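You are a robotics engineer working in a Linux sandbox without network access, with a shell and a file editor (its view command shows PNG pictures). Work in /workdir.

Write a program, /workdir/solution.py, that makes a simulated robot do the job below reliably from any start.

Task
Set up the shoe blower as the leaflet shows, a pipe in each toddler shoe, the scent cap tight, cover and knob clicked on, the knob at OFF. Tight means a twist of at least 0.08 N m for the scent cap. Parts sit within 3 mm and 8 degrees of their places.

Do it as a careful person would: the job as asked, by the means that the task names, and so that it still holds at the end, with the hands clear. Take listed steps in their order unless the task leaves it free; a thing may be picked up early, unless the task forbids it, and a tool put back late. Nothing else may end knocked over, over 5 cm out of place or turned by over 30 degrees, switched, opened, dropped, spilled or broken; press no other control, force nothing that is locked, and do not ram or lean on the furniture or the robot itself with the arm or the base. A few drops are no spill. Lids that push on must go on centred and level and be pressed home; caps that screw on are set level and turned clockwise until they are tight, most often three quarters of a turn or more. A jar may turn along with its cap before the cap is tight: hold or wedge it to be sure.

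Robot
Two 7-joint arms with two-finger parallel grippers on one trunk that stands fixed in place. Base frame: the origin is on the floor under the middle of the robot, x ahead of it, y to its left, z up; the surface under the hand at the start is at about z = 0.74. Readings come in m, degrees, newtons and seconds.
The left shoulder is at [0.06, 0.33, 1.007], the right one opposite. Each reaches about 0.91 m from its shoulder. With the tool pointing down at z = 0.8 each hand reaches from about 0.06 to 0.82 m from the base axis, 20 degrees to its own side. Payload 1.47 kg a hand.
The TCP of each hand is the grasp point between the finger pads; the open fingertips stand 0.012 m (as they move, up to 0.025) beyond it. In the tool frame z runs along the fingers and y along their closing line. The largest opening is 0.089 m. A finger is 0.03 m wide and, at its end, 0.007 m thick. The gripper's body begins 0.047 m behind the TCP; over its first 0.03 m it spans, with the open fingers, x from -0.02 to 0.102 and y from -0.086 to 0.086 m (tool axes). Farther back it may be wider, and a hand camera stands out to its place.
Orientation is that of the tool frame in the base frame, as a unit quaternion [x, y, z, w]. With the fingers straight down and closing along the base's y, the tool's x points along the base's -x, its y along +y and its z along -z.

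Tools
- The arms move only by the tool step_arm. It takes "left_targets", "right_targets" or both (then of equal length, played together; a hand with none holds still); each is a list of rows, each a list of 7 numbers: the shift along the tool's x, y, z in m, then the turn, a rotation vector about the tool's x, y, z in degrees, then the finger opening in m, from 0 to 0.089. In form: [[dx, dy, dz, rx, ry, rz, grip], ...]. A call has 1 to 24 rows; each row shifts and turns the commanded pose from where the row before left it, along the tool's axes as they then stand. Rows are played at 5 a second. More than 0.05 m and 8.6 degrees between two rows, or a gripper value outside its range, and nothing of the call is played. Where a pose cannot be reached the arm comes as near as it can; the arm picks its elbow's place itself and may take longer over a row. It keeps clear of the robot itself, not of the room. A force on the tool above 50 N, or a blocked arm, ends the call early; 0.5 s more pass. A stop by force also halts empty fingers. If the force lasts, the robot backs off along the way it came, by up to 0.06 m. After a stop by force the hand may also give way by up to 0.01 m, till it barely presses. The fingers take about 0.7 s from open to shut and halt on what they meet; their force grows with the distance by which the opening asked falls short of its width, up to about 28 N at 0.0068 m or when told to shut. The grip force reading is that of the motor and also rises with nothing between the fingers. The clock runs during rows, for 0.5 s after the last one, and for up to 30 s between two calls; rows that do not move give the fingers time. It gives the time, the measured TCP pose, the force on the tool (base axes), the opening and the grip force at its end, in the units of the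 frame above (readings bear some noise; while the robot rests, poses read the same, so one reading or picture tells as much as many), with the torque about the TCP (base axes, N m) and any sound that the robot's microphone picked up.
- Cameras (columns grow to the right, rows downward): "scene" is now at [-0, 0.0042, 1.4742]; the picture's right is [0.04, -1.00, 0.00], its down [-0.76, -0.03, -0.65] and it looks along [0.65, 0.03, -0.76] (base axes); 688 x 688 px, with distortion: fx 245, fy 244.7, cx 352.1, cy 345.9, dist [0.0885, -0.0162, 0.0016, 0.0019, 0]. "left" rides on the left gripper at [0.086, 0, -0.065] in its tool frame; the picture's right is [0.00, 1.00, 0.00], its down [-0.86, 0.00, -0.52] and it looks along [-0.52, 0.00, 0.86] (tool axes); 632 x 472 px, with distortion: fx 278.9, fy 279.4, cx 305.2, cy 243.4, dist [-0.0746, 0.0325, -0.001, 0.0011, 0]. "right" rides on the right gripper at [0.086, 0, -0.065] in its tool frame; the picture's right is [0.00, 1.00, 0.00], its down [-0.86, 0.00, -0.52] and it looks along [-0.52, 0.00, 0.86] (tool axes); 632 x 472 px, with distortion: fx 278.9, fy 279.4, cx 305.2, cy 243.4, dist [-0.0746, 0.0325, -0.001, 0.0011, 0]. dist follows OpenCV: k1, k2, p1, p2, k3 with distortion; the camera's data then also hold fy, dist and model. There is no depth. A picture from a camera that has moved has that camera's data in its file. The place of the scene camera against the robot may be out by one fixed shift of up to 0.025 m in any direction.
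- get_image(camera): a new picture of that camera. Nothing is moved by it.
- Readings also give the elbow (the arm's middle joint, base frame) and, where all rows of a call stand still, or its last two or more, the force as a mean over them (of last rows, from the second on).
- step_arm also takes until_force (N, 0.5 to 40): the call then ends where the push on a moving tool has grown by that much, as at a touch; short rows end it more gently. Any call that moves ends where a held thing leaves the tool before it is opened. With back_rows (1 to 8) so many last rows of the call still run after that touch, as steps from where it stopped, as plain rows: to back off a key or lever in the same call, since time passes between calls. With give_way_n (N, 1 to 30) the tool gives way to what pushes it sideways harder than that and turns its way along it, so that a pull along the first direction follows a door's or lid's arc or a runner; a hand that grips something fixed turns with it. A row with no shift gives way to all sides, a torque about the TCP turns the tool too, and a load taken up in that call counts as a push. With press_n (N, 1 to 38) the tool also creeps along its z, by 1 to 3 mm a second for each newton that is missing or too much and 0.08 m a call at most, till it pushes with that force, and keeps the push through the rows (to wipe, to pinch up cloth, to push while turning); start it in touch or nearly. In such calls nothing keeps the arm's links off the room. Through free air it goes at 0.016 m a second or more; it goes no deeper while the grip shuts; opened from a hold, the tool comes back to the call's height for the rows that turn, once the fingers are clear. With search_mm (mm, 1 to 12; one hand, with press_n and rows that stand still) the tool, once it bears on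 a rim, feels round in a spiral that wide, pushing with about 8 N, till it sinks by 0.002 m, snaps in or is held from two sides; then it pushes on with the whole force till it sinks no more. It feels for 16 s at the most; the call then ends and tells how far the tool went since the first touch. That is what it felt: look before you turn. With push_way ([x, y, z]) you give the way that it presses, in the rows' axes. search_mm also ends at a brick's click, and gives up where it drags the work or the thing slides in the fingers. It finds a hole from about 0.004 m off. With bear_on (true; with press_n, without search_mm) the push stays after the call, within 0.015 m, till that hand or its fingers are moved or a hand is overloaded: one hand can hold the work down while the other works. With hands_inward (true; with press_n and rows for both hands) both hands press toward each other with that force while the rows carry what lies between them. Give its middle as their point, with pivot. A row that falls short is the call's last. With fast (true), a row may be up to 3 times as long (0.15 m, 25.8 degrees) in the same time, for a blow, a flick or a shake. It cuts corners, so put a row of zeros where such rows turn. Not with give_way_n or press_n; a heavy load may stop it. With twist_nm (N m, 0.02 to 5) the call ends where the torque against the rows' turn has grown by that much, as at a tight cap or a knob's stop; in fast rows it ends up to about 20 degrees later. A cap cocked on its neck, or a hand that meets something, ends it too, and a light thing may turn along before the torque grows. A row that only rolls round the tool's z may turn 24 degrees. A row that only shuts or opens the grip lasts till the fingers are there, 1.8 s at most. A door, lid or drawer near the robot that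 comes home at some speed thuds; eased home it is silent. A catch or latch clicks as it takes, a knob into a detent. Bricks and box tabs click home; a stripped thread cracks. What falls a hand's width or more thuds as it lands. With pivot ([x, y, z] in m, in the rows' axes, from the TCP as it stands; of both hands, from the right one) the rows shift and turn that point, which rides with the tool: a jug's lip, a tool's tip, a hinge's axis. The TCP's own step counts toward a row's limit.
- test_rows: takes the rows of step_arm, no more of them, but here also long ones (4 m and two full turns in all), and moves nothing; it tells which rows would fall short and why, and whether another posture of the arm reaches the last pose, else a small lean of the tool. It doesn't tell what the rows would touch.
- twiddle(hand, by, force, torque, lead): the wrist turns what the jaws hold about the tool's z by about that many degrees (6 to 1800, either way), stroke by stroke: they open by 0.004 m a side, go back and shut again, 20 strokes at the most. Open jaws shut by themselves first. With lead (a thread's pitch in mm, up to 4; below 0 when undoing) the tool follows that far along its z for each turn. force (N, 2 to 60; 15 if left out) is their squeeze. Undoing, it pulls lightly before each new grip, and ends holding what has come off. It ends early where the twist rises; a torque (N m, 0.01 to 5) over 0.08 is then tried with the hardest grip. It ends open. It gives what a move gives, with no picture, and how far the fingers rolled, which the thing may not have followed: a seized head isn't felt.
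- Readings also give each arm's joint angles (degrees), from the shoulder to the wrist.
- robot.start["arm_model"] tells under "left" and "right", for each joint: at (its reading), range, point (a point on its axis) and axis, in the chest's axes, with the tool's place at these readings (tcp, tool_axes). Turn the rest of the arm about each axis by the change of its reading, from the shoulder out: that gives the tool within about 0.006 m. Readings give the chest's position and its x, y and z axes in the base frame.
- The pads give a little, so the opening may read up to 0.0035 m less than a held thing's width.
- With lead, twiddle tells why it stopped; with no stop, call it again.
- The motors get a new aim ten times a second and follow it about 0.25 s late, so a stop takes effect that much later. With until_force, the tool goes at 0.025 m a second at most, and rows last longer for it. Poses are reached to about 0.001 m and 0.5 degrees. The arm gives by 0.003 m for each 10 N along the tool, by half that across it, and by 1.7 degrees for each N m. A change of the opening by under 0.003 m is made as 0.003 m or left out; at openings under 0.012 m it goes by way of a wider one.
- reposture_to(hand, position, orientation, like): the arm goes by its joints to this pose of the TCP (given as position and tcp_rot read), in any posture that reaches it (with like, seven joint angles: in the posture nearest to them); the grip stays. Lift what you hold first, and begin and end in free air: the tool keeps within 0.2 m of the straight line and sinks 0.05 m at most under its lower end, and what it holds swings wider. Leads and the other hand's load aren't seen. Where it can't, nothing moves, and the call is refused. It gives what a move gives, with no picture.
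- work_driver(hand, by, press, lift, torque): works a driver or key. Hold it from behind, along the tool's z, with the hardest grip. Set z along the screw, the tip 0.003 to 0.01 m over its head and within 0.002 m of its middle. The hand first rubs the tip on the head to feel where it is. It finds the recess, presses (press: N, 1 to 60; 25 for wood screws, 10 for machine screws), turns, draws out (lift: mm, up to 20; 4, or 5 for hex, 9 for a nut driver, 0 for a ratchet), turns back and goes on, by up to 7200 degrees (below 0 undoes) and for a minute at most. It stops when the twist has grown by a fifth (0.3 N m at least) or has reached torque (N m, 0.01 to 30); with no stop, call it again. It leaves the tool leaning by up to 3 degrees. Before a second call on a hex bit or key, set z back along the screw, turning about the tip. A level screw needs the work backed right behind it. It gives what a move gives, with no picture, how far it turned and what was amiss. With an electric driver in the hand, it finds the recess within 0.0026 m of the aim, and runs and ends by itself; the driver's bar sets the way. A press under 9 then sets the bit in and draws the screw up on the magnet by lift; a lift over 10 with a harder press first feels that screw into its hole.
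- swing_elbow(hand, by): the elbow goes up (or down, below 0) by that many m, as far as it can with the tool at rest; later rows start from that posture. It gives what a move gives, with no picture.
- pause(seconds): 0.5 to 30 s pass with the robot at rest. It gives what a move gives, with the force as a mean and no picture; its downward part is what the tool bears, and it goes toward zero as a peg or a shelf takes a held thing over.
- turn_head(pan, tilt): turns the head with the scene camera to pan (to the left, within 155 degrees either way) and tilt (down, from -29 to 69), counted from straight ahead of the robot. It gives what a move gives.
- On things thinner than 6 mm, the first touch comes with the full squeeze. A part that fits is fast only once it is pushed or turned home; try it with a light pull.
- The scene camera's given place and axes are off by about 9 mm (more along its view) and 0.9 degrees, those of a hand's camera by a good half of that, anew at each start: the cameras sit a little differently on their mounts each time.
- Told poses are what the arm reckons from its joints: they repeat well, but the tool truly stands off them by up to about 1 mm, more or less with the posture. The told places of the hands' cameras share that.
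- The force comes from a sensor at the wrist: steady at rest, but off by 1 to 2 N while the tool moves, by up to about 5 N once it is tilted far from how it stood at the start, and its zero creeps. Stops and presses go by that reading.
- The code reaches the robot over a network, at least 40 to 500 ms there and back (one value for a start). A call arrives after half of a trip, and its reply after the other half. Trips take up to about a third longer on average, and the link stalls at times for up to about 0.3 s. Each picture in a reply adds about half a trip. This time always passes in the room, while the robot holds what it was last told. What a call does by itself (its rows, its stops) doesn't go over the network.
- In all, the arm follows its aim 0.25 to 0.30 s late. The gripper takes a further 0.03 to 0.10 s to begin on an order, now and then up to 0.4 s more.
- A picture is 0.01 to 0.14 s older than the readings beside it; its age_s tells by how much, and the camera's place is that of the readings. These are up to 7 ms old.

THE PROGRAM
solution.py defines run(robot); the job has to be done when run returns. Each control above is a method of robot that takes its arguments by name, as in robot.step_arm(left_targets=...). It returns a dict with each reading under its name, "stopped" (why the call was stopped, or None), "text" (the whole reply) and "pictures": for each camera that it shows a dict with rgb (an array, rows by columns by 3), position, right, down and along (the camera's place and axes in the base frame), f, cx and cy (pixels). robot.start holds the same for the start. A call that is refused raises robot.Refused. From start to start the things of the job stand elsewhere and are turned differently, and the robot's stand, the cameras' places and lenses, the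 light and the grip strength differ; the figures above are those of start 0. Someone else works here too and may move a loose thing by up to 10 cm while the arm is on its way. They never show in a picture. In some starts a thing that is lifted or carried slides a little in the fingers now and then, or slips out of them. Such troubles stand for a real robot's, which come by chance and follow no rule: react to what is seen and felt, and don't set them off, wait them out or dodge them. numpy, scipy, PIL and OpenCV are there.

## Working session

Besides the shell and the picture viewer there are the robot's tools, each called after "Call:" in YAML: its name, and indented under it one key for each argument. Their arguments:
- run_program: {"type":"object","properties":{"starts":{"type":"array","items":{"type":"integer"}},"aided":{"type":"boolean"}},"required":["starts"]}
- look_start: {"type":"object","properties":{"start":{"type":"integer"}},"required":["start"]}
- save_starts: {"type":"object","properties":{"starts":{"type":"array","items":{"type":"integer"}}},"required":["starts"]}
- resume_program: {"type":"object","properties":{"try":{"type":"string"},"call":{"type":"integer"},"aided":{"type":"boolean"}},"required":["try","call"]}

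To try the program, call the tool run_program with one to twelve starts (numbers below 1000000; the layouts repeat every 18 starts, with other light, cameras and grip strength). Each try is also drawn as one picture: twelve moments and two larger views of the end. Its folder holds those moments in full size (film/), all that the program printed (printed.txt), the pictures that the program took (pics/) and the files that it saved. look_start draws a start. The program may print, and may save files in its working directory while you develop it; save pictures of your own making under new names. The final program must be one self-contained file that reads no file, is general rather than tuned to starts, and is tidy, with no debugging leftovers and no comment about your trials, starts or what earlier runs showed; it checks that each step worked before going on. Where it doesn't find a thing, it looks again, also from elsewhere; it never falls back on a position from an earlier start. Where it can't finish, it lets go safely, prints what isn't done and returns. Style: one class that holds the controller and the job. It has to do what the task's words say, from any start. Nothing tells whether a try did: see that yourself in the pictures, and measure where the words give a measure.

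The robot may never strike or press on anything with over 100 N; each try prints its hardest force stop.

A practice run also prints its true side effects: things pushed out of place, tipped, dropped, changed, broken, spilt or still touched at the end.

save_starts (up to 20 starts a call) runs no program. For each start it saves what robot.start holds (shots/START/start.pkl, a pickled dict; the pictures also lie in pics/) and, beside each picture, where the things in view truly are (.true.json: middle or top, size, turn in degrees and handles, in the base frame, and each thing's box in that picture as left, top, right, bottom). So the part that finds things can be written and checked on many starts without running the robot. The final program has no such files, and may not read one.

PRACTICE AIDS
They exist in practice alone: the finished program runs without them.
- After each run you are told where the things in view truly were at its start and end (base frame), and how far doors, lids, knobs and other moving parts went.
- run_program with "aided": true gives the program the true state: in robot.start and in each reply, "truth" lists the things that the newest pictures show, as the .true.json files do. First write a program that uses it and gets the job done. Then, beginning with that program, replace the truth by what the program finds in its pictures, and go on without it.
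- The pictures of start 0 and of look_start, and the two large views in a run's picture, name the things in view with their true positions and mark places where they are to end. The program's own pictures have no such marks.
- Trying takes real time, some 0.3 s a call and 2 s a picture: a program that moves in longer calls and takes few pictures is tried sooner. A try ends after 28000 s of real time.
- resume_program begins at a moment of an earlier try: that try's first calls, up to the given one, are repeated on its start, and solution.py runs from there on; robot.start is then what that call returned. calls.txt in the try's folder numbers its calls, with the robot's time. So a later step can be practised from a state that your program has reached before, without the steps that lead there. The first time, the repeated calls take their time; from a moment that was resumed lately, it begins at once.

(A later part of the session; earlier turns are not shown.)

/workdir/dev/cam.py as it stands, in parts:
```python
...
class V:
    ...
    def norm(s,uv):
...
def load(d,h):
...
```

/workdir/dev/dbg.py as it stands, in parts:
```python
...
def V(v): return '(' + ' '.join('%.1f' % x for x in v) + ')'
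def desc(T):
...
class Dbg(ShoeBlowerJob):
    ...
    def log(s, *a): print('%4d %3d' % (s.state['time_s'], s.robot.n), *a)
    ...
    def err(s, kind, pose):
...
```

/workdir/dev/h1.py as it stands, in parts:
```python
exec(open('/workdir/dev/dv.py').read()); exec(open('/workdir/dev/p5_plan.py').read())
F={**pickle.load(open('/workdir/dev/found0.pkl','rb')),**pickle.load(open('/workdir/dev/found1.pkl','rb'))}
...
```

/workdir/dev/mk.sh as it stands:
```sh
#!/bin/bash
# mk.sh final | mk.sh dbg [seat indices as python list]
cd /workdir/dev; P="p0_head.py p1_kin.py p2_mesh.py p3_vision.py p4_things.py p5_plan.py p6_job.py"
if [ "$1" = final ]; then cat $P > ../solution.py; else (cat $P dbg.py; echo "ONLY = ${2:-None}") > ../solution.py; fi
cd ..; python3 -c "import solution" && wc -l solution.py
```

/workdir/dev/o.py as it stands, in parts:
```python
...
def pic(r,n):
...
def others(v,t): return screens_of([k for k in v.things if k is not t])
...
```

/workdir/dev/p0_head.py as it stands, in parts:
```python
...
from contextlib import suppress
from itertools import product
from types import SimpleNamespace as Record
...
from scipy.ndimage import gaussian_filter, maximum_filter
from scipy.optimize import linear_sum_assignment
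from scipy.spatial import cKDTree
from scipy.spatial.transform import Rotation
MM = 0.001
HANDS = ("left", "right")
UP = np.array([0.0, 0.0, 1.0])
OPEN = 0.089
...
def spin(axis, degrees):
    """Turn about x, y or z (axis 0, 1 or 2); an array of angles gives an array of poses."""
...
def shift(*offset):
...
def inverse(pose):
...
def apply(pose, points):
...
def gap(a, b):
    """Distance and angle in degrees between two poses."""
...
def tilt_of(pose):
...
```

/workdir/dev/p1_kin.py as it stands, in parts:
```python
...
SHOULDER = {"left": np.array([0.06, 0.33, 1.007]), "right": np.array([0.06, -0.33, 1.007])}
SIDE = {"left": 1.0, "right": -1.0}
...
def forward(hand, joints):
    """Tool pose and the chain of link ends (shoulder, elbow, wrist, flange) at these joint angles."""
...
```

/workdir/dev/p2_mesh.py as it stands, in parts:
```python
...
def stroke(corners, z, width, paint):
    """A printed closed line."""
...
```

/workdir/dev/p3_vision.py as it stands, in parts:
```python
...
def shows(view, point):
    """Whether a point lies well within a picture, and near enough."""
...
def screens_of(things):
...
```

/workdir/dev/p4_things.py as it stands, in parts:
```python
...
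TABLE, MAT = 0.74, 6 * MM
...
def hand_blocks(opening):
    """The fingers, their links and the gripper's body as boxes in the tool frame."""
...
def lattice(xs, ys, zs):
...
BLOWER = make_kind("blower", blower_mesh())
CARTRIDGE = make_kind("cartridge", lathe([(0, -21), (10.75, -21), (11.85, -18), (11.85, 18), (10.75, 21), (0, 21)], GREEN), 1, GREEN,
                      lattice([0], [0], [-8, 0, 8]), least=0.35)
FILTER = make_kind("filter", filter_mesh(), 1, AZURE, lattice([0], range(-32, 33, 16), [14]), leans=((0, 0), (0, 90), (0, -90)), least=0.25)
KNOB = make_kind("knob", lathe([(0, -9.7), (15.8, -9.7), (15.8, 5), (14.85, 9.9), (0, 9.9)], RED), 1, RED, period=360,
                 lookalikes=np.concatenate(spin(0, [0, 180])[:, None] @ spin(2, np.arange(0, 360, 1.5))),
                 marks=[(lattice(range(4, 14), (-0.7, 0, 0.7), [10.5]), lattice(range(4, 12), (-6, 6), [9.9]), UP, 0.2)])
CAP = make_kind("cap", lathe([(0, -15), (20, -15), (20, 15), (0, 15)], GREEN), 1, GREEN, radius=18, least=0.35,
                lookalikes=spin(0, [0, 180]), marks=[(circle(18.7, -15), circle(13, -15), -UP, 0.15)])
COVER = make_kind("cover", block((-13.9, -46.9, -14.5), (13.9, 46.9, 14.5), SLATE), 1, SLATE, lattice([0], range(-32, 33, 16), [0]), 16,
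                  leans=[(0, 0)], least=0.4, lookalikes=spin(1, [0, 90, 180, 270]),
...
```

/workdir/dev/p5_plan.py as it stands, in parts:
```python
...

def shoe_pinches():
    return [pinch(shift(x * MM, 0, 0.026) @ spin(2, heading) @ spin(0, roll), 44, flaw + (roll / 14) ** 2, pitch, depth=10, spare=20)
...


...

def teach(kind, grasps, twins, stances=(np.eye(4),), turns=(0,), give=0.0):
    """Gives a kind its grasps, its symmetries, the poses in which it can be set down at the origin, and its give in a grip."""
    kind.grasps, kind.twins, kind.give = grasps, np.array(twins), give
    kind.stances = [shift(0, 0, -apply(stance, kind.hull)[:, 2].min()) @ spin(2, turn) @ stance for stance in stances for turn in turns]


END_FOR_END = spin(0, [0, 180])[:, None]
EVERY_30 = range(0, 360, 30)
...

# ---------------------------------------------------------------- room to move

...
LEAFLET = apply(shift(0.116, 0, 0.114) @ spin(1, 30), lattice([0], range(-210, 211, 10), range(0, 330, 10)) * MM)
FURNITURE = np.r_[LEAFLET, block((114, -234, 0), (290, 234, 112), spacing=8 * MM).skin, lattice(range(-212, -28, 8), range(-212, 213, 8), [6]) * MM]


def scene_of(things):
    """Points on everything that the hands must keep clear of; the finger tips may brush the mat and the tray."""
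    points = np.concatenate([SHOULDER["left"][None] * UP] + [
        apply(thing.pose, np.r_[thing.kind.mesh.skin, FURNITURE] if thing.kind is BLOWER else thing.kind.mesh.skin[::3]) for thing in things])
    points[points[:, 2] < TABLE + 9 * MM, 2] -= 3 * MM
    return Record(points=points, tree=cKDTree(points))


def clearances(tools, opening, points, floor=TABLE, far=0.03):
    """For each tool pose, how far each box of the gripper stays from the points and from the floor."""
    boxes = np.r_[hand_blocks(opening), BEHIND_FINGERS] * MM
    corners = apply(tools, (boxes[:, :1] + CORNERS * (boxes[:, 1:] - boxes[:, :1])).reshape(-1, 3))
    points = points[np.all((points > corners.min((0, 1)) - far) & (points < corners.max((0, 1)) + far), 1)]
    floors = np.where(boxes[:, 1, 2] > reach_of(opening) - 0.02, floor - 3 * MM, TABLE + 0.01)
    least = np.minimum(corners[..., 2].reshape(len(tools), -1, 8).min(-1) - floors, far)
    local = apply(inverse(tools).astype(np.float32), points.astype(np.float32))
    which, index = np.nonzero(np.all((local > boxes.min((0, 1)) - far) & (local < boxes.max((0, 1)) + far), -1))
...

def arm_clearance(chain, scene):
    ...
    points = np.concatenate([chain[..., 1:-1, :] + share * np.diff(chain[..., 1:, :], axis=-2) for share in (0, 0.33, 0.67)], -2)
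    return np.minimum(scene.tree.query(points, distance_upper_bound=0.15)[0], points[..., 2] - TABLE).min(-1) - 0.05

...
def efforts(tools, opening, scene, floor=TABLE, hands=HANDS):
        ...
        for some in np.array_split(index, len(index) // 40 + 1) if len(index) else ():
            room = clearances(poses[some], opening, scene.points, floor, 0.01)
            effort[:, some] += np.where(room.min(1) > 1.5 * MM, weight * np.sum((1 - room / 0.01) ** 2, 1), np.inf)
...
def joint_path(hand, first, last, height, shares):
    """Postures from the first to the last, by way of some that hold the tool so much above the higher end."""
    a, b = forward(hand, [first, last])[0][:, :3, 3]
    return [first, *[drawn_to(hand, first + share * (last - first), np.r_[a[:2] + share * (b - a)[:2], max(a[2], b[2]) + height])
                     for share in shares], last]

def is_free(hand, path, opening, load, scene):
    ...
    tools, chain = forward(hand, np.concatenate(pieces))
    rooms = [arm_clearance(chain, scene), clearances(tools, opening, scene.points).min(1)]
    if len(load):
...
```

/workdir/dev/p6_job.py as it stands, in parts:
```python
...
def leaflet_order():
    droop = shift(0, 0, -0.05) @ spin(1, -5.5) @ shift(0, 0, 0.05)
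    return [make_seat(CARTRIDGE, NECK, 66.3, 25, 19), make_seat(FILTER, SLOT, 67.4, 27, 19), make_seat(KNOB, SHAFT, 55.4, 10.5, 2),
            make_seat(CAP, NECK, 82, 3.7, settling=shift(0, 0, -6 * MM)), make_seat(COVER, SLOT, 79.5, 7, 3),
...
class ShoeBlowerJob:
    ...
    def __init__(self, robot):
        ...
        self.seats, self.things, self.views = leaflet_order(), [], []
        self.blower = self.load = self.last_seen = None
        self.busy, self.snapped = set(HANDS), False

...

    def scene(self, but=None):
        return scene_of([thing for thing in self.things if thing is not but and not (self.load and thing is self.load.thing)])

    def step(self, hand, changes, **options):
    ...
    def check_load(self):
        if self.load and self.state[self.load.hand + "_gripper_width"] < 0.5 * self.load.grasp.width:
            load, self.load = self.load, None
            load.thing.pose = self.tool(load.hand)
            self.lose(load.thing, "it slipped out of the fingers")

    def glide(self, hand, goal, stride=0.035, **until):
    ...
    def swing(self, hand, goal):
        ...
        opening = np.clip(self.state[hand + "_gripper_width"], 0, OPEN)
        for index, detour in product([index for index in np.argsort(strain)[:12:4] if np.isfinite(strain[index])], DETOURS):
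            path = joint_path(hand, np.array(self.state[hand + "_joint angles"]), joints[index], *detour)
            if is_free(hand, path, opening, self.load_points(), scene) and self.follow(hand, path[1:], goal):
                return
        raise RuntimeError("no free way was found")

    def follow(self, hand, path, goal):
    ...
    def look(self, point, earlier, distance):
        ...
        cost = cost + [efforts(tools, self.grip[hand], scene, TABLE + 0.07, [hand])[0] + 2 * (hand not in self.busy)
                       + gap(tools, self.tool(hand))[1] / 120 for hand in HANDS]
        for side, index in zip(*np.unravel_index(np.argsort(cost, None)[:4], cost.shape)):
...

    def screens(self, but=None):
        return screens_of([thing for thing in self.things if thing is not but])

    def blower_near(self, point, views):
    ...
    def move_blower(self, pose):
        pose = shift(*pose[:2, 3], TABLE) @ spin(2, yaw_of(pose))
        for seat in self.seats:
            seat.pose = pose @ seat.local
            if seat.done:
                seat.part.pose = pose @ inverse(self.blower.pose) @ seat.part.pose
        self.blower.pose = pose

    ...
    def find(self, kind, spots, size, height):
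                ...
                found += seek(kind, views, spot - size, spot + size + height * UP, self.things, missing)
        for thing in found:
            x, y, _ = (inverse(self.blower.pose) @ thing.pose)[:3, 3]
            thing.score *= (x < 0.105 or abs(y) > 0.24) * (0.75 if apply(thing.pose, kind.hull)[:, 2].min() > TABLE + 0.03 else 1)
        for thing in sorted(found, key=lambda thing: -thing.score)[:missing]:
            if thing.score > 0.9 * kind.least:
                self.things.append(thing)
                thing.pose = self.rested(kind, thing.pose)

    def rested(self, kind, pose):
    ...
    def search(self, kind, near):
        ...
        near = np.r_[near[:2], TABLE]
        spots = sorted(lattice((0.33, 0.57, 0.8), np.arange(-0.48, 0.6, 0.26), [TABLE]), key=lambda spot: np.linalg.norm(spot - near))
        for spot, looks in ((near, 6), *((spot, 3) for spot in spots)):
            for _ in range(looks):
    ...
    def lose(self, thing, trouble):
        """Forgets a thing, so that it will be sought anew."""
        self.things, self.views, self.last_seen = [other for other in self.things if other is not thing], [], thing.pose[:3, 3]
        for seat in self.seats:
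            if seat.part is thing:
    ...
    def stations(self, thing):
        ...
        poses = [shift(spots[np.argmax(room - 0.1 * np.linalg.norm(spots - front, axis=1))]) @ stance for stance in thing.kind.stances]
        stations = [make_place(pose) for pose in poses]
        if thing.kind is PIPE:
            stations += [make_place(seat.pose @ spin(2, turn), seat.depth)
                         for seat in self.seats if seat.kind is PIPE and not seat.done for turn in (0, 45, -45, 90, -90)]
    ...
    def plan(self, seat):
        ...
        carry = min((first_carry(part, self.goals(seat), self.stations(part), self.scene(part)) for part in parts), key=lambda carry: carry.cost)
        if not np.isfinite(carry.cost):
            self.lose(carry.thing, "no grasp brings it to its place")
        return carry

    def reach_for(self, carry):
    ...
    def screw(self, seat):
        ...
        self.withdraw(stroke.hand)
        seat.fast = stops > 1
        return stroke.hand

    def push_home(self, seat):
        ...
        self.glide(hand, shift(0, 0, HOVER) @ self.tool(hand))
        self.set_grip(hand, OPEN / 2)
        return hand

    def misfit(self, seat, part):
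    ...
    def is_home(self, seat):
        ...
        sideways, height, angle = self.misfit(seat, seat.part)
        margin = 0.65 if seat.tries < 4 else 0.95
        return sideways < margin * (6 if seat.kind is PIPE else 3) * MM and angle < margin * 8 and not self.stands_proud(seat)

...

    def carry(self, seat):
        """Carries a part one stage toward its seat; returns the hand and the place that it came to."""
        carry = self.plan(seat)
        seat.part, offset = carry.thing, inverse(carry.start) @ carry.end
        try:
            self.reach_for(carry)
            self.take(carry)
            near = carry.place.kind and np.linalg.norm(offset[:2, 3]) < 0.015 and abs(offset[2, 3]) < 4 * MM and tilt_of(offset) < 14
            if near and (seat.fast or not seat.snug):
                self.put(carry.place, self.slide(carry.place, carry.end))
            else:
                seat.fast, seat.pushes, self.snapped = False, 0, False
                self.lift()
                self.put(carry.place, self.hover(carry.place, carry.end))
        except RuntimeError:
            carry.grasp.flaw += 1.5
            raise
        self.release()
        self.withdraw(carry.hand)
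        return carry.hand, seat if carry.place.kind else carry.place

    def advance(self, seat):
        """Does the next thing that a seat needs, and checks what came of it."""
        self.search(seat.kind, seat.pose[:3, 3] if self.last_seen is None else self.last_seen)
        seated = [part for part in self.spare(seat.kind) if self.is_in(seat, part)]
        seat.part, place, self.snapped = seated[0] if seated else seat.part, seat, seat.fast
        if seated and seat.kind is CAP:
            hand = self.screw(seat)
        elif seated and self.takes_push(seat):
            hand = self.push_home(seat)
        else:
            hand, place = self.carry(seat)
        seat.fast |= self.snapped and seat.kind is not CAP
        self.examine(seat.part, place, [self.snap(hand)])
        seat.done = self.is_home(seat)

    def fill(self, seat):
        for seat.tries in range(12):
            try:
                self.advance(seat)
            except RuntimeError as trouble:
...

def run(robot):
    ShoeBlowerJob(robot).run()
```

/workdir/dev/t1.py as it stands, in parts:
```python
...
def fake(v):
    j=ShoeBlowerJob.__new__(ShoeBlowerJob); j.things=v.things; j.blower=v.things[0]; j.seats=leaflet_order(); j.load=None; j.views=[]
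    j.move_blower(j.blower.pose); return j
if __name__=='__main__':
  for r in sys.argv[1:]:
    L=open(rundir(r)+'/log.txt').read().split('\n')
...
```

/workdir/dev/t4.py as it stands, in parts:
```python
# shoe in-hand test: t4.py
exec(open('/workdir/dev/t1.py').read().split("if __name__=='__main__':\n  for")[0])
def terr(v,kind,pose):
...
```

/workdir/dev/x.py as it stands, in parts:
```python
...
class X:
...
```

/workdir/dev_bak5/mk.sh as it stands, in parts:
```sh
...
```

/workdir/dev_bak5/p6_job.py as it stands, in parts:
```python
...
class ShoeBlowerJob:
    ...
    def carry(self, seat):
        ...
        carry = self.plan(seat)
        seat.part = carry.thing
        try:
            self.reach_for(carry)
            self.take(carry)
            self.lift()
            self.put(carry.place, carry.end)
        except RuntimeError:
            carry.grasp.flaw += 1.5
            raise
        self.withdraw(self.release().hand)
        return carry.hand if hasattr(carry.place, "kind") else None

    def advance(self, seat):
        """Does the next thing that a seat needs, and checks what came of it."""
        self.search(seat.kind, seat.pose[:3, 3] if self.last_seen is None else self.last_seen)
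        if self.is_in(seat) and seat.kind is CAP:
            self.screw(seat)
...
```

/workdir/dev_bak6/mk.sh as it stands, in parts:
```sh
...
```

```bash
cd /workdir && grep -n -i "riser\|pipe\|def ramp" -A1 dev/e8.py | cut -c1-230; for d in runs/011_*; do grep -n -i "press\|T riser\|T air pipe" $d/log.txt | cut -c1-150 | grep -v "0.603,\|0.709," | tail -0; done; ls start0 shots/0 2>/dev/null; python3 - <<'EOF'
import json,glob
for f in glob.glob('/workdir/shots/4/pics/*scene*.true.json')[:1]:
    d=json.load(open(f)); 
    print(type(d)); 
    for k in (d if isinstance(d,list) else d.get('things',d)):
        if 'pipe' in str(k) or 'blower' in str(k): print(k); break
EOF
```

```text
6:    def ramp(h, ns=(3, 6, 10, 15, 20, 25, 30, 35)):
7-        for n in ns: x.press(h, n, 6, give_way_n=1)
--
10:    if O[1] > 0.15:   # knob, riser, pipe
11-        k = O + [-0.119, -0.330, 0.008]
--
16:        c = np.array(x.t('riser', O + [-0.059, -0.273, 0])['centre'])
17-        x.pick(h, hold_at(c + [0, 0, 0.003], 10, 15, 0.030), 0.046, 0.10)
--
20:        ramp(h); leave(h, 0.05); x.tell(h, 'riser')
21-        p = O + [0.082, -0.273, 0.0795]
22:        x.pick(h, hold_at(p + [-0.010, 0, -0.010], 0, 15, 0.020), 0.04, 0.08); x.tell(h, 'pipe')
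23-        T = hold_at(O + [-0.016, -0.150, 0.095 + 0.047 - 0.010], 0, 15, 0.020)
24:        x.jump(h, shift(0, 0, 0.04) @ T); x.go(h, shift(0, 0, 0.004) @ T); x.tell(h, 'pipe')
25:        ramp(h); x.tell(h, 'pipe', 'riser'); leave(h, 0.05); x.tell(h, 'pipe', 'riser')
26-    elif O[1] < 0.1:   # cartridge, cap
shots/0:
pics
start.pkl

start0:
pics
<class 'dict'>
{'name': 'air pipe', 'centre': [0.709, -0.105, 0.789], 'size': [0.028, 0.11, 0.082], 'yaw': -90.0, 'tilt': 0, 'foot_top_z': [0.748, 0.829], 'box': [431, 270, 443, 310]}
```

```bash
cd /workdir && export OMP_NUM_THREADS=1
cat > /tmp/w.py <<'EOF'
exec(open('/workdir/dev/o.py').read().split("if __name__")[0])
for q in ([-50,33,30,81,-11,73,54],[-30,-21,-22,145,-5,52,51],[-41,-20,-20,141,3,60,75],[-14,-26,-39,145,-12,52,73],[-15,-19,-31,140,-14,54,53],[-37,41,17,70,-2,60,136],[-117,9,81,126,4,45,122],[-48,34,31,78,-18,72,24],[-39,-32,-26,153,1,55,98]):
    T,ch=forward('left',q); boxes=np.r_[hand_blocks(OPEN),BEHIND_FINGERS]*MM
    c=apply(T,(boxes[:, :1] + CORNERS * (boxes[:, 1:] - boxes[:, :1])).reshape(-1, 3))
    print(((ch[:,1]-.118)*1000).round(), round((c[:,1].max()-.118)*1000), c[:,1].argmax()//8)
EOF
python3 /tmp/w.py
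```

```text
[ 212.  347.  394.  478.  504.  491.] 600 13
[ 212.  199.  274.  438.  495.  494.] 607 13
[ 212.  190.  272.  470.  536.  523.] 613 13
[ 212.  222.  299.  450.  502.  500.] 609 13
[ 212.  224.  293.  440.  486.  492.] 606 13
[ 212.  338.  381.  473.  504.  496.] 578 5
[ 212.  284.  343.  453.  502.  492.] 574 5
[ 212.  343.  388.  463.  484.  485.] 576 13
[ 212.  157.  242.  432.  499.  488.] 569 5
```

```bash
cd /workdir && python3 - <<'EOF'
def rep(a,b):
    global s
    assert s.count(a)==1,(a,s.count(a)); s=s.replace(a,b)
p='dev/p5_plan.py'; s=open(p).read()
rep('''def teach(kind, grasps, twins, stances=(np.eye(4),), turns=(0,), give=0.0):
    """Gives a kind its grasps, its symmetries, the poses in which it can be set down at the origin, and its give in a grip."""
    kind.grasps, kind.twins, kind.give = grasps, np.array(twins), give
    kind.stances = [shift(0, 0, -apply(stance, kind.hull)[:, 2].min()) @ spin(2, turn) @ stance for stance in stances for turn in turns]
''','''def around_z(stance, step=30, period=360):
    return list(spin(2, np.arange(0, period, step)) @ stance)


def teach(kind, grasps, twins, stances, give=0.0):
    """Gives a kind its grasps, its symmetries, the poses in which it can be set down at the origin, and its give in a grip."""
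    kind.grasps, kind.twins, kind.give = grasps, np.array(twins), give
    kind.stances = [shift(0, 0, -apply(stance, kind.hull)[:, 2].min()) @ stance for stance in stances]
''')
a=s.index('END_FOR_END = '); b=s.index('# ---------------------------------------------------------------- room to move')
s=s[:a]+'''UPRIGHT, LYING, END_FOR_END = np.eye(4), spin(1, 90), spin(0, [0, 180])[:, None]
ACROSS = (spin(2, 90),)
teach(CARTRIDGE, upright_pinches(23.6, 6.5, 14) + upright_pinches(23.6, -16, -3, (-50, -60, -70)) + lying_pinches(23.6),
      np.concatenate(END_FOR_END @ ROUND), [UPRIGHT] + around_z(LYING, 60, 180))
teach(RISER, upright_pinches(30, 0, 10) + upright_pinches(30, -14, 0, (-50, -60, -70)) + lying_pinches(30),
      np.concatenate(END_FOR_END @ ROUND), [UPRIGHT] + around_z(LYING, 60, 180))
teach(FILTER, upright_pinches(13.6, 7, 0, frames=ACROSS) + upright_pinches(79.8, 7, 10) + upright_pinches(79.8, -19, -8, (-55, -65)),
      np.concatenate(END_FOR_END @ HALF_TURN), around_z(UPRIGHT, 30, 180))
teach(KNOB, upright_pinches(31, -6.5, 14, frames=ROUND) + upright_pinches(31, -7, 8, (-55, -65), ROUND[::2]), [np.eye(4)],
      around_z(UPRIGHT) + around_z(LYING))
teach(CAP, upright_pinches(40, -7, 10) + upright_pinches(40, -12, 0, (-55, -65, -115, -125)), ROUND, [UPRIGHT] + around_z(LYING))
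teach(COVER, upright_pinches(27.8, -4, 0, frames=ACROSS) + upright_pinches(27.8, -9, 0, (-45, -55), spin(1, [0, 180]) @ ACROSS[0])
      + upright_pinches(29, -9, 0, (-45, -55), LYING @ spin(2, [90, -90])), HALF_TURN, around_z(UPRIGHT, 30, 180) + around_z(spin(0, 90)))
teach(PIPE, pipe_pinches(), [np.eye(4)], [pose for side in (90, -90) for pose in around_z(spin(0, side) @ shift(0.04, 0, 0.02), 45)])
for shoe in (RED_SHOE, BLUE_SHOE):
    teach(shoe, shoe_pinches(), [np.eye(4)], around_z(UPRIGHT, 45), give=0.13)


'''+s[b:]
rep('''def shoe_pinches():''','''def lying_pinches(width):
    """Grasps that come from beside a part's z axis, for a tube that lies in a tight place."""
    return [pinch(shift(0, 0, z * MM), width, -2, pitch, depth=6, spare=8) for z in (0, 12, -12) for pitch in (-90, -80)]


def shoe_pinches():''')
rep('''lattice(range(-212, -28, 8), range(-212, 213, 8), [6]) * MM]
''','''lattice(range(-212, -28, 8), range(-212, 213, 8), [6]) * MM]
WALLS = (0.35, 0.595)
''')
rep('''    return Record(points=points, tree=cKDTree(points))


def clearances(tools, opening, points, floor=TABLE, far=0.03):
    """For each tool pose, how far each box of the gripper stays from the points and from the floor."""''','''    return Record(points=points, tree=cKDTree(points), frame=next(inverse(thing.pose) for thing in things if thing.kind is BLOWER))


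def wall_clearance(points, scene):
    return np.min(WALLS - apply(scene.frame, points)[..., :2], -1)


def clearances(tools, opening, scene, floor=TABLE, far=0.03):
    """For each tool pose, how far each box of the gripper stays from the scene and from the floor."""''')
rep('''    points = points[np.all((points > corners.min((0, 1)) - far) & (points < corners.max((0, 1)) + far), 1)]''',
    '''    points = scene.points[np.all((scene.points > corners.min((0, 1)) - far) & (scene.points < corners.max((0, 1)) + far), 1)]''')
rep('''    least = np.minimum(corners[..., 2].reshape(len(tools), -1, 8).min(-1) - floors, far)
''','''    least = np.minimum(corners[..., 2] - np.repeat(floors, 8), wall_clearance(corners, scene)).reshape(len(tools), -1, 8).min(-1, initial=far)
''')
rep('''    return np.minimum(scene.tree.query(points, distance_upper_bound=0.15)[0], points[..., 2] - TABLE).min(-1) - 0.05''',
    '''    return np.min([scene.tree.query(points, distance_upper_bound=0.15)[0], points[..., 2] - TABLE, wall_clearance(points, scene)], (0, -1)) - 0.05''')
rep('''clearances(poses[some], opening, scene.points, floor, 0.01)''','''clearances(poses[some], opening, scene, floor, 0.01)''')
rep('''clearances(tools, opening, scene.points).min(1)]''','''clearances(tools, opening, scene).min(1)]''')
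rep('''np.r_[a[:2] + share * (b - a)[:2], max(a[2], b[2]) + height])''','''np.r_[a[:2] + share * (b - a)[:2], level])''')
rep('''    a, b = forward(hand, [first, last])[0][:, :3, 3]
''','''    a, b = forward(hand, [first, last])[0][:, :3, 3]
    level = max(a[2], b[2], min(max(a[2], b[2]) + height, TABLE + 0.45))
''')
rep('''    points = np.concatenate([SHOULDER["left"][None] * UP] + [
        apply(thing.pose, np.r_[thing.kind.mesh.skin, FURNITURE] if thing.kind is BLOWER else thing.kind.mesh.skin[::3]) for thing in things])
''','''    points = np.concatenate([apply(thing.pose, np.r_[thing.kind.mesh.skin, FURNITURE] if thing.kind is BLOWER else thing.kind.mesh.skin[::3])
                             for thing in things])
''')
open(p,'w').write(s)
EOF
grep -n "self.scene(\|scene_of(" dev/p6_job.py | head -30; sed -n '/def find_blower/,/def survey/p' dev/p6_job.py
```

```text
61:        return scene_of([thing for thing in self.things if thing is not but and not (self.load and thing is self.load.thing)])
154:        scene, (joints, strain) = self.scene(), postures(hand, goal, 2.0)
198:        scene, ways = self.scene(), -tools[:, :3, :3] @ CAMERA_ALONG
358:        scene, front = self.scene(thing), apply(self.blower.pose, np.array([[-0.3, 0.0, 0.0]]))[0] * (1, 0, 1)
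380:        carry = min((first_carry(part, self.goals(seat), self.stations(part), self.scene(part)) for part in parts), key=lambda carry: carry.cost)
442:        effort = efforts(np.concatenate(ends) @ inverse(load.hold), load.grasp.opening, self.scene(), hands=[load.hand])[0]
541:        effort, strokes = grasp_efforts(CAP, cap.pose, self.scene(cap)), []
592:        effort = efforts(tools, 0.0, self.scene(part)) + (pitch / 15) ** 2
    def find_blower(self):
        for view in self.blower_views():
            match, pose = spot_blower(view)
            if match > 0.45:
                self.blower = Record(kind=BLOWER, pose=pose)
                self.things.append(self.blower)
                return
        raise RuntimeError("the blower wasn't found")

    def survey(self):
```

```bash
cd /workdir && python3 - <<'EOF'
def rep(a,b):
    global s
    assert s.count(a)==1,(a,s.count(a)); s=s.replace(a,b)
p='dev/p5_plan.py'; s=open(p).read()
rep('''WALLS = (0.35, 0.595)
''','''WALLS = np.array([(-1, 0, 0, 0.35), (0, -1, 0, 0.595)])
TRUNK = lattice([0], [0], np.arange(0.7, 1.55, 0.02))
''')
rep('''    points = np.concatenate([apply(thing.pose, np.r_[thing.kind.mesh.skin, FURNITURE] if thing.kind is BLOWER else thing.kind.mesh.skin[::3])
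                             for thing in things])
''','''    points = np.concatenate([TRUNK] + [
        apply(thing.pose, np.r_[thing.kind.mesh.skin, FURNITURE] if thing.kind is BLOWER else thing.kind.mesh.skin[::3]) for thing in things])
    walls = np.reshape([WALLS @ inverse(thing.pose) for thing in things if thing.kind is BLOWER], (-1, 4))
''')
rep('''frame=next(inverse(thing.pose) for thing in things if thing.kind is BLOWER))''','''walls=walls)''')
rep('''    return np.min(WALLS - apply(scene.frame, points)[..., :2], -1)''','''    return np.min(points @ scene.walls[:, :3].T + scene.walls[:, 3], -1, initial=np.inf)''')
open(p,'w').write(s)

p='dev/p6_job.py'; s=open(p).read()
rep('''    droop = shift(0, 0, -0.05) @ spin(1, -5.5) @ shift(0, 0, 0.05)
''','''    droop = shift(-8 * MM, 0, 1.7 * MM) @ spin(1, -9)
''')
rep('''    def scene(self, but=None):
        return scene_of([thing for thing in self.things if thing is not but and not (self.load and thing is self.load.thing)])
''','''    def others(self, *but):
        return [thing for thing in self.things if not any(thing is other for other in but)]

    def scene(self, *but):
        return scene_of(self.others(*but, self.load and self.load.thing))
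''')
rep('''            load, self.load = self.load, None
            load.thing.pose = self.tool(load.hand)
            self.lose(load.thing, "it slipped out of the fingers")
''','''            thing, thing.pose = self.load.thing, self.tool(self.load.hand)
            self.release()
            self.lose(thing, "it slipped out of the fingers")
''')
rep('''        for index, detour in product([index for index in np.argsort(strain)[:12:4] if np.isfinite(strain[index])], DETOURS):
            path = joint_path(hand, np.array(self.state[hand + "_joint angles"]), joints[index], *detour)
            if is_free(hand, path, opening, self.load_points(), scene) and self.follow(hand, path[1:], goal):
                return
        raise RuntimeError("no free way was found")
''','''        paths = (joint_path(hand, np.array(self.state[hand + "_joint angles"]), joints[index], *detour)
                 for index, detour in product(np.argsort(strain)[:12:4], DETOURS) if np.isfinite(strain[index]))
        free = (path for path in paths if is_free(hand, path, opening, self.load_points(), scene))
        if not any(self.follow(hand, path[1:], goal) for path in islice(free, 5)):
            raise RuntimeError("no free way was found")
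''')
rep('''                       + gap(tools, self.tool(hand))[1] / 120 for hand in HANDS]''',
    '''                       + gap(tools, self.tool(hand))[1] / 120 + 30 * np.maximum(-SIDE[hand] * tools[:, 1, 3] - 0.05, 0) for hand in HANDS]''')
rep('''    def screens(self, but=None):
        return screens_of([thing for thing in self.things if thing is not but])
''','''    def screens(self, but):
        return screens_of(self.others(but))
''')
rep('''        for thing in found:
            x, y, _ = (inverse(self.blower.pose) @ thing.pose)[:3, 3]
            thing.score *= (x < 0.105 or abs(y) > 0.24) * (0.75 if apply(thing.pose, kind.hull)[:, 2].min() > TABLE + 0.03 else 1)
        for thing in sorted(found, key=lambda thing: -thing.score)[:missing]:
            if thing.score > 0.9 * kind.least:
                self.things.append(thing)
                thing.pose = self.rested(kind, thing.pose)
''','''        for thing in sorted(filter(self.can_rest, found), key=lambda thing: -thing.score)[:missing]:
            self.things.append(thing)
            thing.pose = self.rested(kind, thing.pose)

    def can_rest(self, thing):
        """Whether something bears a thing up, other than the leaflet, whose drawings look like the parts."""
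        points = apply(thing.pose, thing.kind.mesh.skin)
        x, y, _ = apply(inverse(self.blower.pose), points).mean(0)
        borne = points[:, 2].min() < TABLE + 0.016 or self.scene().tree.query(points)[0].min() < 6 * MM
        return borne and (x < 0.11 or abs(y) > 0.225)
''')
rep('''        spots = sorted(lattice((0.33, 0.57, 0.8), np.arange(-0.48, 0.6, 0.26), [TABLE]), key=lambda spot: np.linalg.norm(spot - near))
''','''        spots = apply(self.blower.pose, lattice((-0.32, -0.1, 0.12), np.arange(-0.5, 0.5, 0.23), [0]))
        spots = sorted(spots, key=lambda spot: np.linalg.norm(spot - near))
''')
rep('''        self.things, self.views, self.last_seen = [other for other in self.things if other is not thing], [], thing.pose[:3, 3]
''','''        self.things, self.views, thing.kind.last_seen = self.others(thing), [], thing.pose[:3, 3]
''')
s=s.replace("thing.kind.last_seen = self.others","self.last_seen[thing.kind.name] = self.others")
rep('''        self.blower = self.load = self.last_seen = None
''','''        self.blower, self.load, self.last_seen = None, None, {}
''')
rep('''        if not np.isfinite(carry.cost):
            self.lose(carry.thing, "no grasp brings it to its place")
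        return carry
''','''        seat.part = carry.thing
        return carry if np.isfinite(carry.cost) else self.clearing(seat)

    def clearing(self, seat):
        """A carry that takes a neighbour out of the way of a seat's part."""
        part = seat.part
        loose = [thing for kind in PARTS for thing in (self.all_of(kind) if kind is PIPE else self.spare(kind)) if thing is not part]
        near = sorted(loose, key=lambda thing: thing.kind.tree.query((inverse(thing.pose) @ part.pose)[:3, 3])[0])[:5]
        for group in [[thing] for thing in near] + [near[:count] for count in range(2, 6)]:
            if np.isfinite(first_carry(part, self.goals(seat), self.stations(part), self.scene(part, *group)).cost):
                for thing in reversed(group):
                    carry = first_carry(thing, self.stations(thing), [], self.scene(thing))
                    if np.isfinite(carry.cost):
                        return carry
        self.lose(part, "no grasp brings it to its place")
''')
rep('''        stations = [make_place(pose) for pose in poses]
        if thing.kind is PIPE:
''','''        stations = [make_place(pose) for pose in poses]
        if thing.kind is PIPE and all(seat.done for seat in self.seats if seat.kind is not PIPE):
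''')
a=s.index('    def carry(self, seat):'); b=s.index('def run(robot):')
s=s[:a]+'''    def carry(self, seat):
        """Carries a part one stage toward a seat, or a thing out of its way, and checks where it has come to."""
        carry = self.plan(seat)
        self.unseat(carry.thing, seat)
        distance, angle = gap(carry.start, carry.end)
        near = carry.place.kind and distance < 0.015 and angle < (14 if seat.kind is PIPE else 90) and (seat.fast or not seat.snug)
        try:
            self.reach_for(carry)
            self.take(carry)
            if near and abs((carry.start - carry.end)[2, 3]) < 4 * MM and tilt_of(inverse(carry.start) @ carry.end) < 14:
                self.put(carry.place, self.slide(carry.place, carry.end))
            else:
                seat.fast, seat.pushes, self.snapped = False, 0, False
                self.lift()
                self.put(carry.place, self.hover(carry.place, carry.end))
        except RuntimeError:
            carry.grasp.flaw += 1.5
            raise
        self.release()
        self.withdraw(carry.hand)
        self.examine(carry.thing, seat if carry.place.kind else carry.place, [self.snap(carry.hand)])

    def advance(self, seat):
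        """Does the next thing that a seat needs, and checks what came of it."""
        for kind in PARTS:
            if len(self.all_of(kind)) < kind.count:
                self.search(kind, self.last_seen[kind.name])
                seat.part = self.things[-1] if kind is seat.kind else seat.part
        seated = [part for part in self.spare(seat.kind) if self.is_in(seat, part)]
        seat.part, self.snapped = seated[0] if seated else seat.part, seat.fast
        if seated and seat.kind is CAP:
            self.examine(seat.part, seat, [self.snap(self.screw(seat))])
        elif seated and self.takes_push(seat):
            self.examine(seat.part, seat, [self.snap(self.push_home(seat))])
        elif seat.part and self.is_home(seat):
            self.examine(seat.part, seat, [])
        else:
            self.carry(seat)
        seat.fast |= self.snapped and seat.kind is not CAP
        seat.done = self.is_home(seat)

    def inspect(self, seats):
        """Makes sure that the parts which sit loosely in these seats are still there."""
        views = []
        for seat in seats:
            if seat.done and seat.kind in (RISER, RED_SHOE, BLUE_SHOE, PIPE):
                with suppress(RuntimeError):
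                    point = apply(seat.part.pose, seat.kind.hull).mean(0)
                    close = [view for view in views if shows(view, point) and np.linalg.norm(view.pose[:3, 3] - point) < 0.25]
                    self.examine(seat.part, seat, close)
                    views += [view for view in close if not any(view is other for other in views)]
                    seat.done = self.is_home(seat)

    def assemble(self):
        """Works at the first open seat until a last look finds all of them filled."""
        while not all(seat.done for seat in self.seats):
            seat = next(seat for seat in self.seats if not seat.done)
            seat.tries += 1
            if seat.tries > 14:
                raise RuntimeError(f"the {seat.kind.name} didn't get to its place")
            try:
                self.advance(seat)
            except RuntimeError as trouble:
                print(f"{seat.kind.name}: {trouble}")
                self.let_go()
                self.inspect([other for other in self.seats if seat.kind is PIPE and other.local[1, 3] == seat.local[1, 3]])
            if all(seat.done for seat in self.seats):
                self.inspect([seat for seat in self.seats if seat.kind is not RISER])

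    def run(self):
        try:
            self.find_blower()
            self.survey()
            self.assemble()
        except RuntimeError as trouble:
            print(f"Stopped: {trouble}")
        finally:
            self.let_go()
            for hand in list(self.busy):
                with suppress(RuntimeError):
                    self.park(hand)
        missing = [seat.kind.name for seat in self.seats if not seat.done]
        print("Not done: " + ", ".join(missing) if missing else "The shoe blower is set up.")


'''+s[b:]
rep('''        for seat in self.seats:
            if seat.part is thing:
                seat.part, seat.done = None, False
        raise RuntimeError(trouble)
''','''        self.unseat(thing)
        raise RuntimeError(trouble)

    def unseat(self, thing, but=None):
        for seat in self.seats:
            if seat.part is thing and seat is not but:
                seat.part, seat.done = None, False
''')
rep('''        margin = 0.65 if seat.tries < 4 else 0.95
        return sideways < margin * (6 if seat.kind is PIPE else 3) * MM''','''        margin = 0.95 if seat.done or seat.tries > 4 else 0.65
        return sideways < margin * (6 if seat.kind is PIPE else 3) * MM''')
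open(p,'w').write(s)
p='dev/p0_head.py'; s=open(p).read()
rep("from itertools import product","from itertools import islice, product")
rep("from scipy.optimize import linear_sum_assignment\n","")
open(p,'w').write(s)
EOF
grep -n "linear_sum" dev/p*.py; sed -n '/def check_load/,/def glide/p' dev/p6_job.py; cat dev/h1.py | head -40
```

```text
    def check_load(self):
        if self.load and self.state[self.load.hand + "_gripper_width"] < 0.5 * self.load.grasp.width:
            thing, thing.pose = self.load.thing, self.tool(self.load.hand)
            self.release()
            self.lose(thing, "it slipped out of the fingers")

    def glide(self, hand, goal, stride=0.035, **until):
exec(open('/workdir/dev/dv.py').read()); exec(open('/workdir/dev/p5_plan.py').read())
F={**pickle.load(open('/workdir/dev/found0.pkl','rb')),**pickle.load(open('/workdir/dev/found1.pkl','rb'))}
KN={k.name:k for k in KINDS}
def seat(kind,x,y,z,yaw=0): return Record(kind=kind,flaw=0.,pose=B@shift(x*MM,y*MM,z*MM)@spin(2,yaw))
def desc(T):
    q,s=postures(c.hand,T); z=T[:3,2]; return 'l%d>%d h%d q%d'%(180-tilt_of(T),np.degrees(np.arctan2(z[1],z[0])),wrap(yaw_of(T)+180),q[s.argmin(),3])
for d in [d for d in sorted(F,key=lambda d:int(d.split('start')[1])%18) if len(sys.argv)<2 or str(int(d.split('start')[1])%18) in sys.argv[1:]]:
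    o=origin(d); B=shift(o); things=[Record(kind=BLOWER,pose=B)]+[Record(kind=KN[n],pose=p) for n,p in F[d]]+[Record(kind=TRAY,pose=B@shift(.0873,-.273,0))]
    for t in things: t.done=False
    seats=[seat(CARTRIDGE,*NECK,66.5),seat(FILTER,*SLOT,67.4),seat(KNOB,*SHAFT,55.2),seat(CAP,*NECK,82),seat(COVER,*SLOT,79.5)]+[seat(RISER,0,y,70) for y in SPIGOTS]+[seat(RED_SHOE if y>0 else BLUE_SHOE,SHOE_X,y,6,180) for y in (150,-150,55,-55)]+[seat(PIPE,0,y,120) for y in SPIGOTS]
    print('==',int(d.split('start')[1])%18,o); t0=time.time()
    for i,s in enumerate(seats):
        txt=s.kind.name[:5]; G=[s]+[Record(flaw=1.,pose=s.pose@shift(0,0,-.0145)@spin(1,-3.5)@shift(0,0,.0145))]*(s.kind is COVER)
        for n in range(4):
            cands=[t for t in things if t.kind is s.kind and not t.done] if n==0 else [c.thing]
            if not cands: txt+=' NONE'; break
            plans=[]
            for t in cands:
                sc=scene_of([u for u in things if u is not t])
                if s.kind is PIPE: st=[Record(pose=q.pose@spin(2,a)) for q in seats[i:] for a in (0,45,90,-45,-90)]
                else: st=[Record(pose=shift(o[0]-.28,0,TABLE)@p) for p in s.kind.stances]
                st=[q for q in st if s.kind is not PIPE or sc.tree.query(apply(q.pose,PIPE.mesh.skin[PIPE.mesh.skin[:,0]<-.03]))[0].min()>.003]
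                if s.kind is PIPE: st+=[Record(pose=shift(o[0]-.3,0,TABLE)@p) for p in s.kind.stances]
                plans.append(first_carry(t,G,st,sc))
            c=min(plans,key=lambda c:c.cost)
            if not np.isfinite(c.cost): txt+=' FAIL!!! '+str((c.thing.pose[:3,3]-o)*1000); c.thing.pose=s.pose; c.thing.done=True; break
            g=c.grasp.pose; flip=' FLIP' if s.kind is CARTRIDGE and c.start[2,2]<0 else ''
            txt+=' |%s %.1f w%d %s -> %s%s'%(c.hand[0].upper(),c.cost,c.grasp.width*1000,desc(c.start@g),desc(c.end@g),flip); c.thing.pose=c.end
            if any(c.place is q for q in G): c.thing.done=True; break
        if len(sys.argv)>1 and len(sys.argv)<3 or 'FAIL' in txt or 'NONE' in txt or 'FLIP' in txt or n>0 and s.kind not in (FILTER,COVER) or n>1 or float(txt.split('|')[1].split()[1])>(7 if n==0 else 12): print('  ',txt,flush=True)
    print('  %ds'%(time.time()-t0))
```

```bash
cd /workdir && python3 - <<'EOF'
def rep(a,b):
    global s
    assert s.count(a)==1,(a,s.count(a)); s=s.replace(a,b)
p='dev/p6_job.py'; s=open(p).read()
rep('''            thing, thing.pose = self.load.thing, self.tool(self.load.hand)
''','''            thing = self.load.thing
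            thing.pose = self.tool(self.load.hand)
''')
rep('''        distance, angle = gap(carry.start, carry.end)
        near = carry.place.kind and distance < 0.015 and angle < (14 if seat.kind is PIPE else 90) and (seat.fast or not seat.snug)
''','''        offset, angle = (carry.end - carry.start)[:3, 3], gap(carry.start, carry.end)[1]
        near = carry.place.kind and np.all(np.abs(offset) < (0.012, 0.012, 4 * MM)) and (seat.fast or angle < 14 and not seat.snug)
''')
rep('''            if near and abs((carry.start - carry.end)[2, 3]) < 4 * MM and tilt_of(inverse(carry.start) @ carry.end) < 14:
''','''            if near:
''')
rep('''        if seated and seat.kind is CAP:
            self.examine(seat.part, seat, [self.snap(self.screw(seat))])
        elif seated and self.takes_push(seat):
            self.examine(seat.part, seat, [self.snap(self.push_home(seat))])
''','''        if seated and seat.kind is CAP:
            self.screw(seat)
        elif seated and self.takes_push(seat):
            self.push_home(seat)
''')
rep('''        seat.fast = stops > 1
        return stroke.hand
''','''        seat.fast = stops > 1
        self.examine(seat.part, seat, [self.snap(stroke.hand)])
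''')
rep('''        self.set_grip(hand, OPEN / 2)
        return hand
''','''        self.set_grip(hand, OPEN / 2)
        self.examine(part, seat, [self.snap(hand)])
''')
open(p,'w').write(s)
p='dev/t1.py'; s=open(p).read()
rep("j.load=None; j.views=[]","j.load=None; j.views=[]; j.last_seen={}")
open(p,'w').write(s)
EOF
cat > dev/h5.py <<'EOF'
# offline: plan for the riser that was dropped in 018_start16, and find the leaning pipe of 018_start13
exec(open('/workdir/dev/t1.py').read().split("if __name__=='__main__':\n  for")[0])
def mark(j):
    for s in j.seats:
        for t in j.spare(s.kind):
            if gap(s.pose,t.pose)[0]<.012 and not s.done: s.part,s.done=t,True
def tell(j,c):
    g=c.grasp.pose; o=j.blower.pose[:3,3]
    print('  ',c.thing.kind.name,c.hand[0],'%.1f w%d'%(c.cost,c.grasp.width*1000),V((c.start[:3,3]-o)*1000),desc(c.start@g),'->','seat' if c.place.kind else 'station',V((c.end[:3,3]-o)*1000),'t%d'%tilt_of(c.end),desc(c.end@g),flush=True)
def play(j,seat):
    for _ in range(7):
        t=time.time(); c=j.plan(seat); tell(j,c); c.thing.pose=c.end
        if c.place.kind: seat.done=True; return
if __name__=='__main__':
    v=pic('018_start16',38); j=fake(v); mark(j)
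    for t in j.all_of(RISER):
        if gap(j.seats[7].pose,t.pose)[0]<.012: print('ok')
    j.seats=j.seats[5:]; play(j,j.seats[3])
    vs=[pic('018_start13',n) for n in range(1,15)]; j=fake(vs[-1]); j.things=[t for t in j.things]
    for n in range(9,15):
        j.views=vs[:n]; j.find(PIPE,[j.blower.pose[:3,3]+(.0877,-.389,0)],np.array([.2,.2,0]),.12); print(n,len(j.all_of(PIPE)))
        if len(j.all_of(PIPE))==4: print(j.things[-1].score,Dbg.err(Record(robot=Record(truth=vs[9].truth)),PIPE,j.things[-1].pose)); break
EOF
export OMP_NUM_THREADS=1; time python3 dev/h5.py
```

```text
ok
   pipe r 6.6 w21 (88.3 -446.9 80.1) l55>89 h-89 -> station (-320.0 -108.5 13.9) t90 l35>180 h-180
   pipe r 7.4 w21 (88.2 -388.8 80.1) l75>74 h165 -> station (-320.0 -268.5 13.9) t90 l21>-134 h93
   riser r 6.6 w30 (-15.6 -400.5 23.0) l30>119 h119 -> seat (0.1 -150.0 70.0) t0 l59>-29 h150
9 4
0.4664549039486113 T(0.0 0.7 -1.2) t29/29
real	0m15.735s
user	0m15.269s
sys	0m0.178s
```

```bash
cd /workdir && dev/mk.sh dbg
cat > dev/sm.sh <<'EOF'
#!/bin/bash
# sm.sh RUNPREFIX : only the remarkable lines of each log
for d in /workdir/runs/$1*; do echo "== $(basename $d)"; grep -E "NOTHOME|SEARCH|FOUND|^[A-Za-z]|BLOWER|PUSH|SPIRAL|REFUSED|END|thud|crack|limit|station|Error|File" $d/log.txt | sed 's/  */ /g; s/^ //' | cut -c1-${2:-125}; done
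EOF
chmod +x dev/sm.sh
```

```text
1863 solution.py
```

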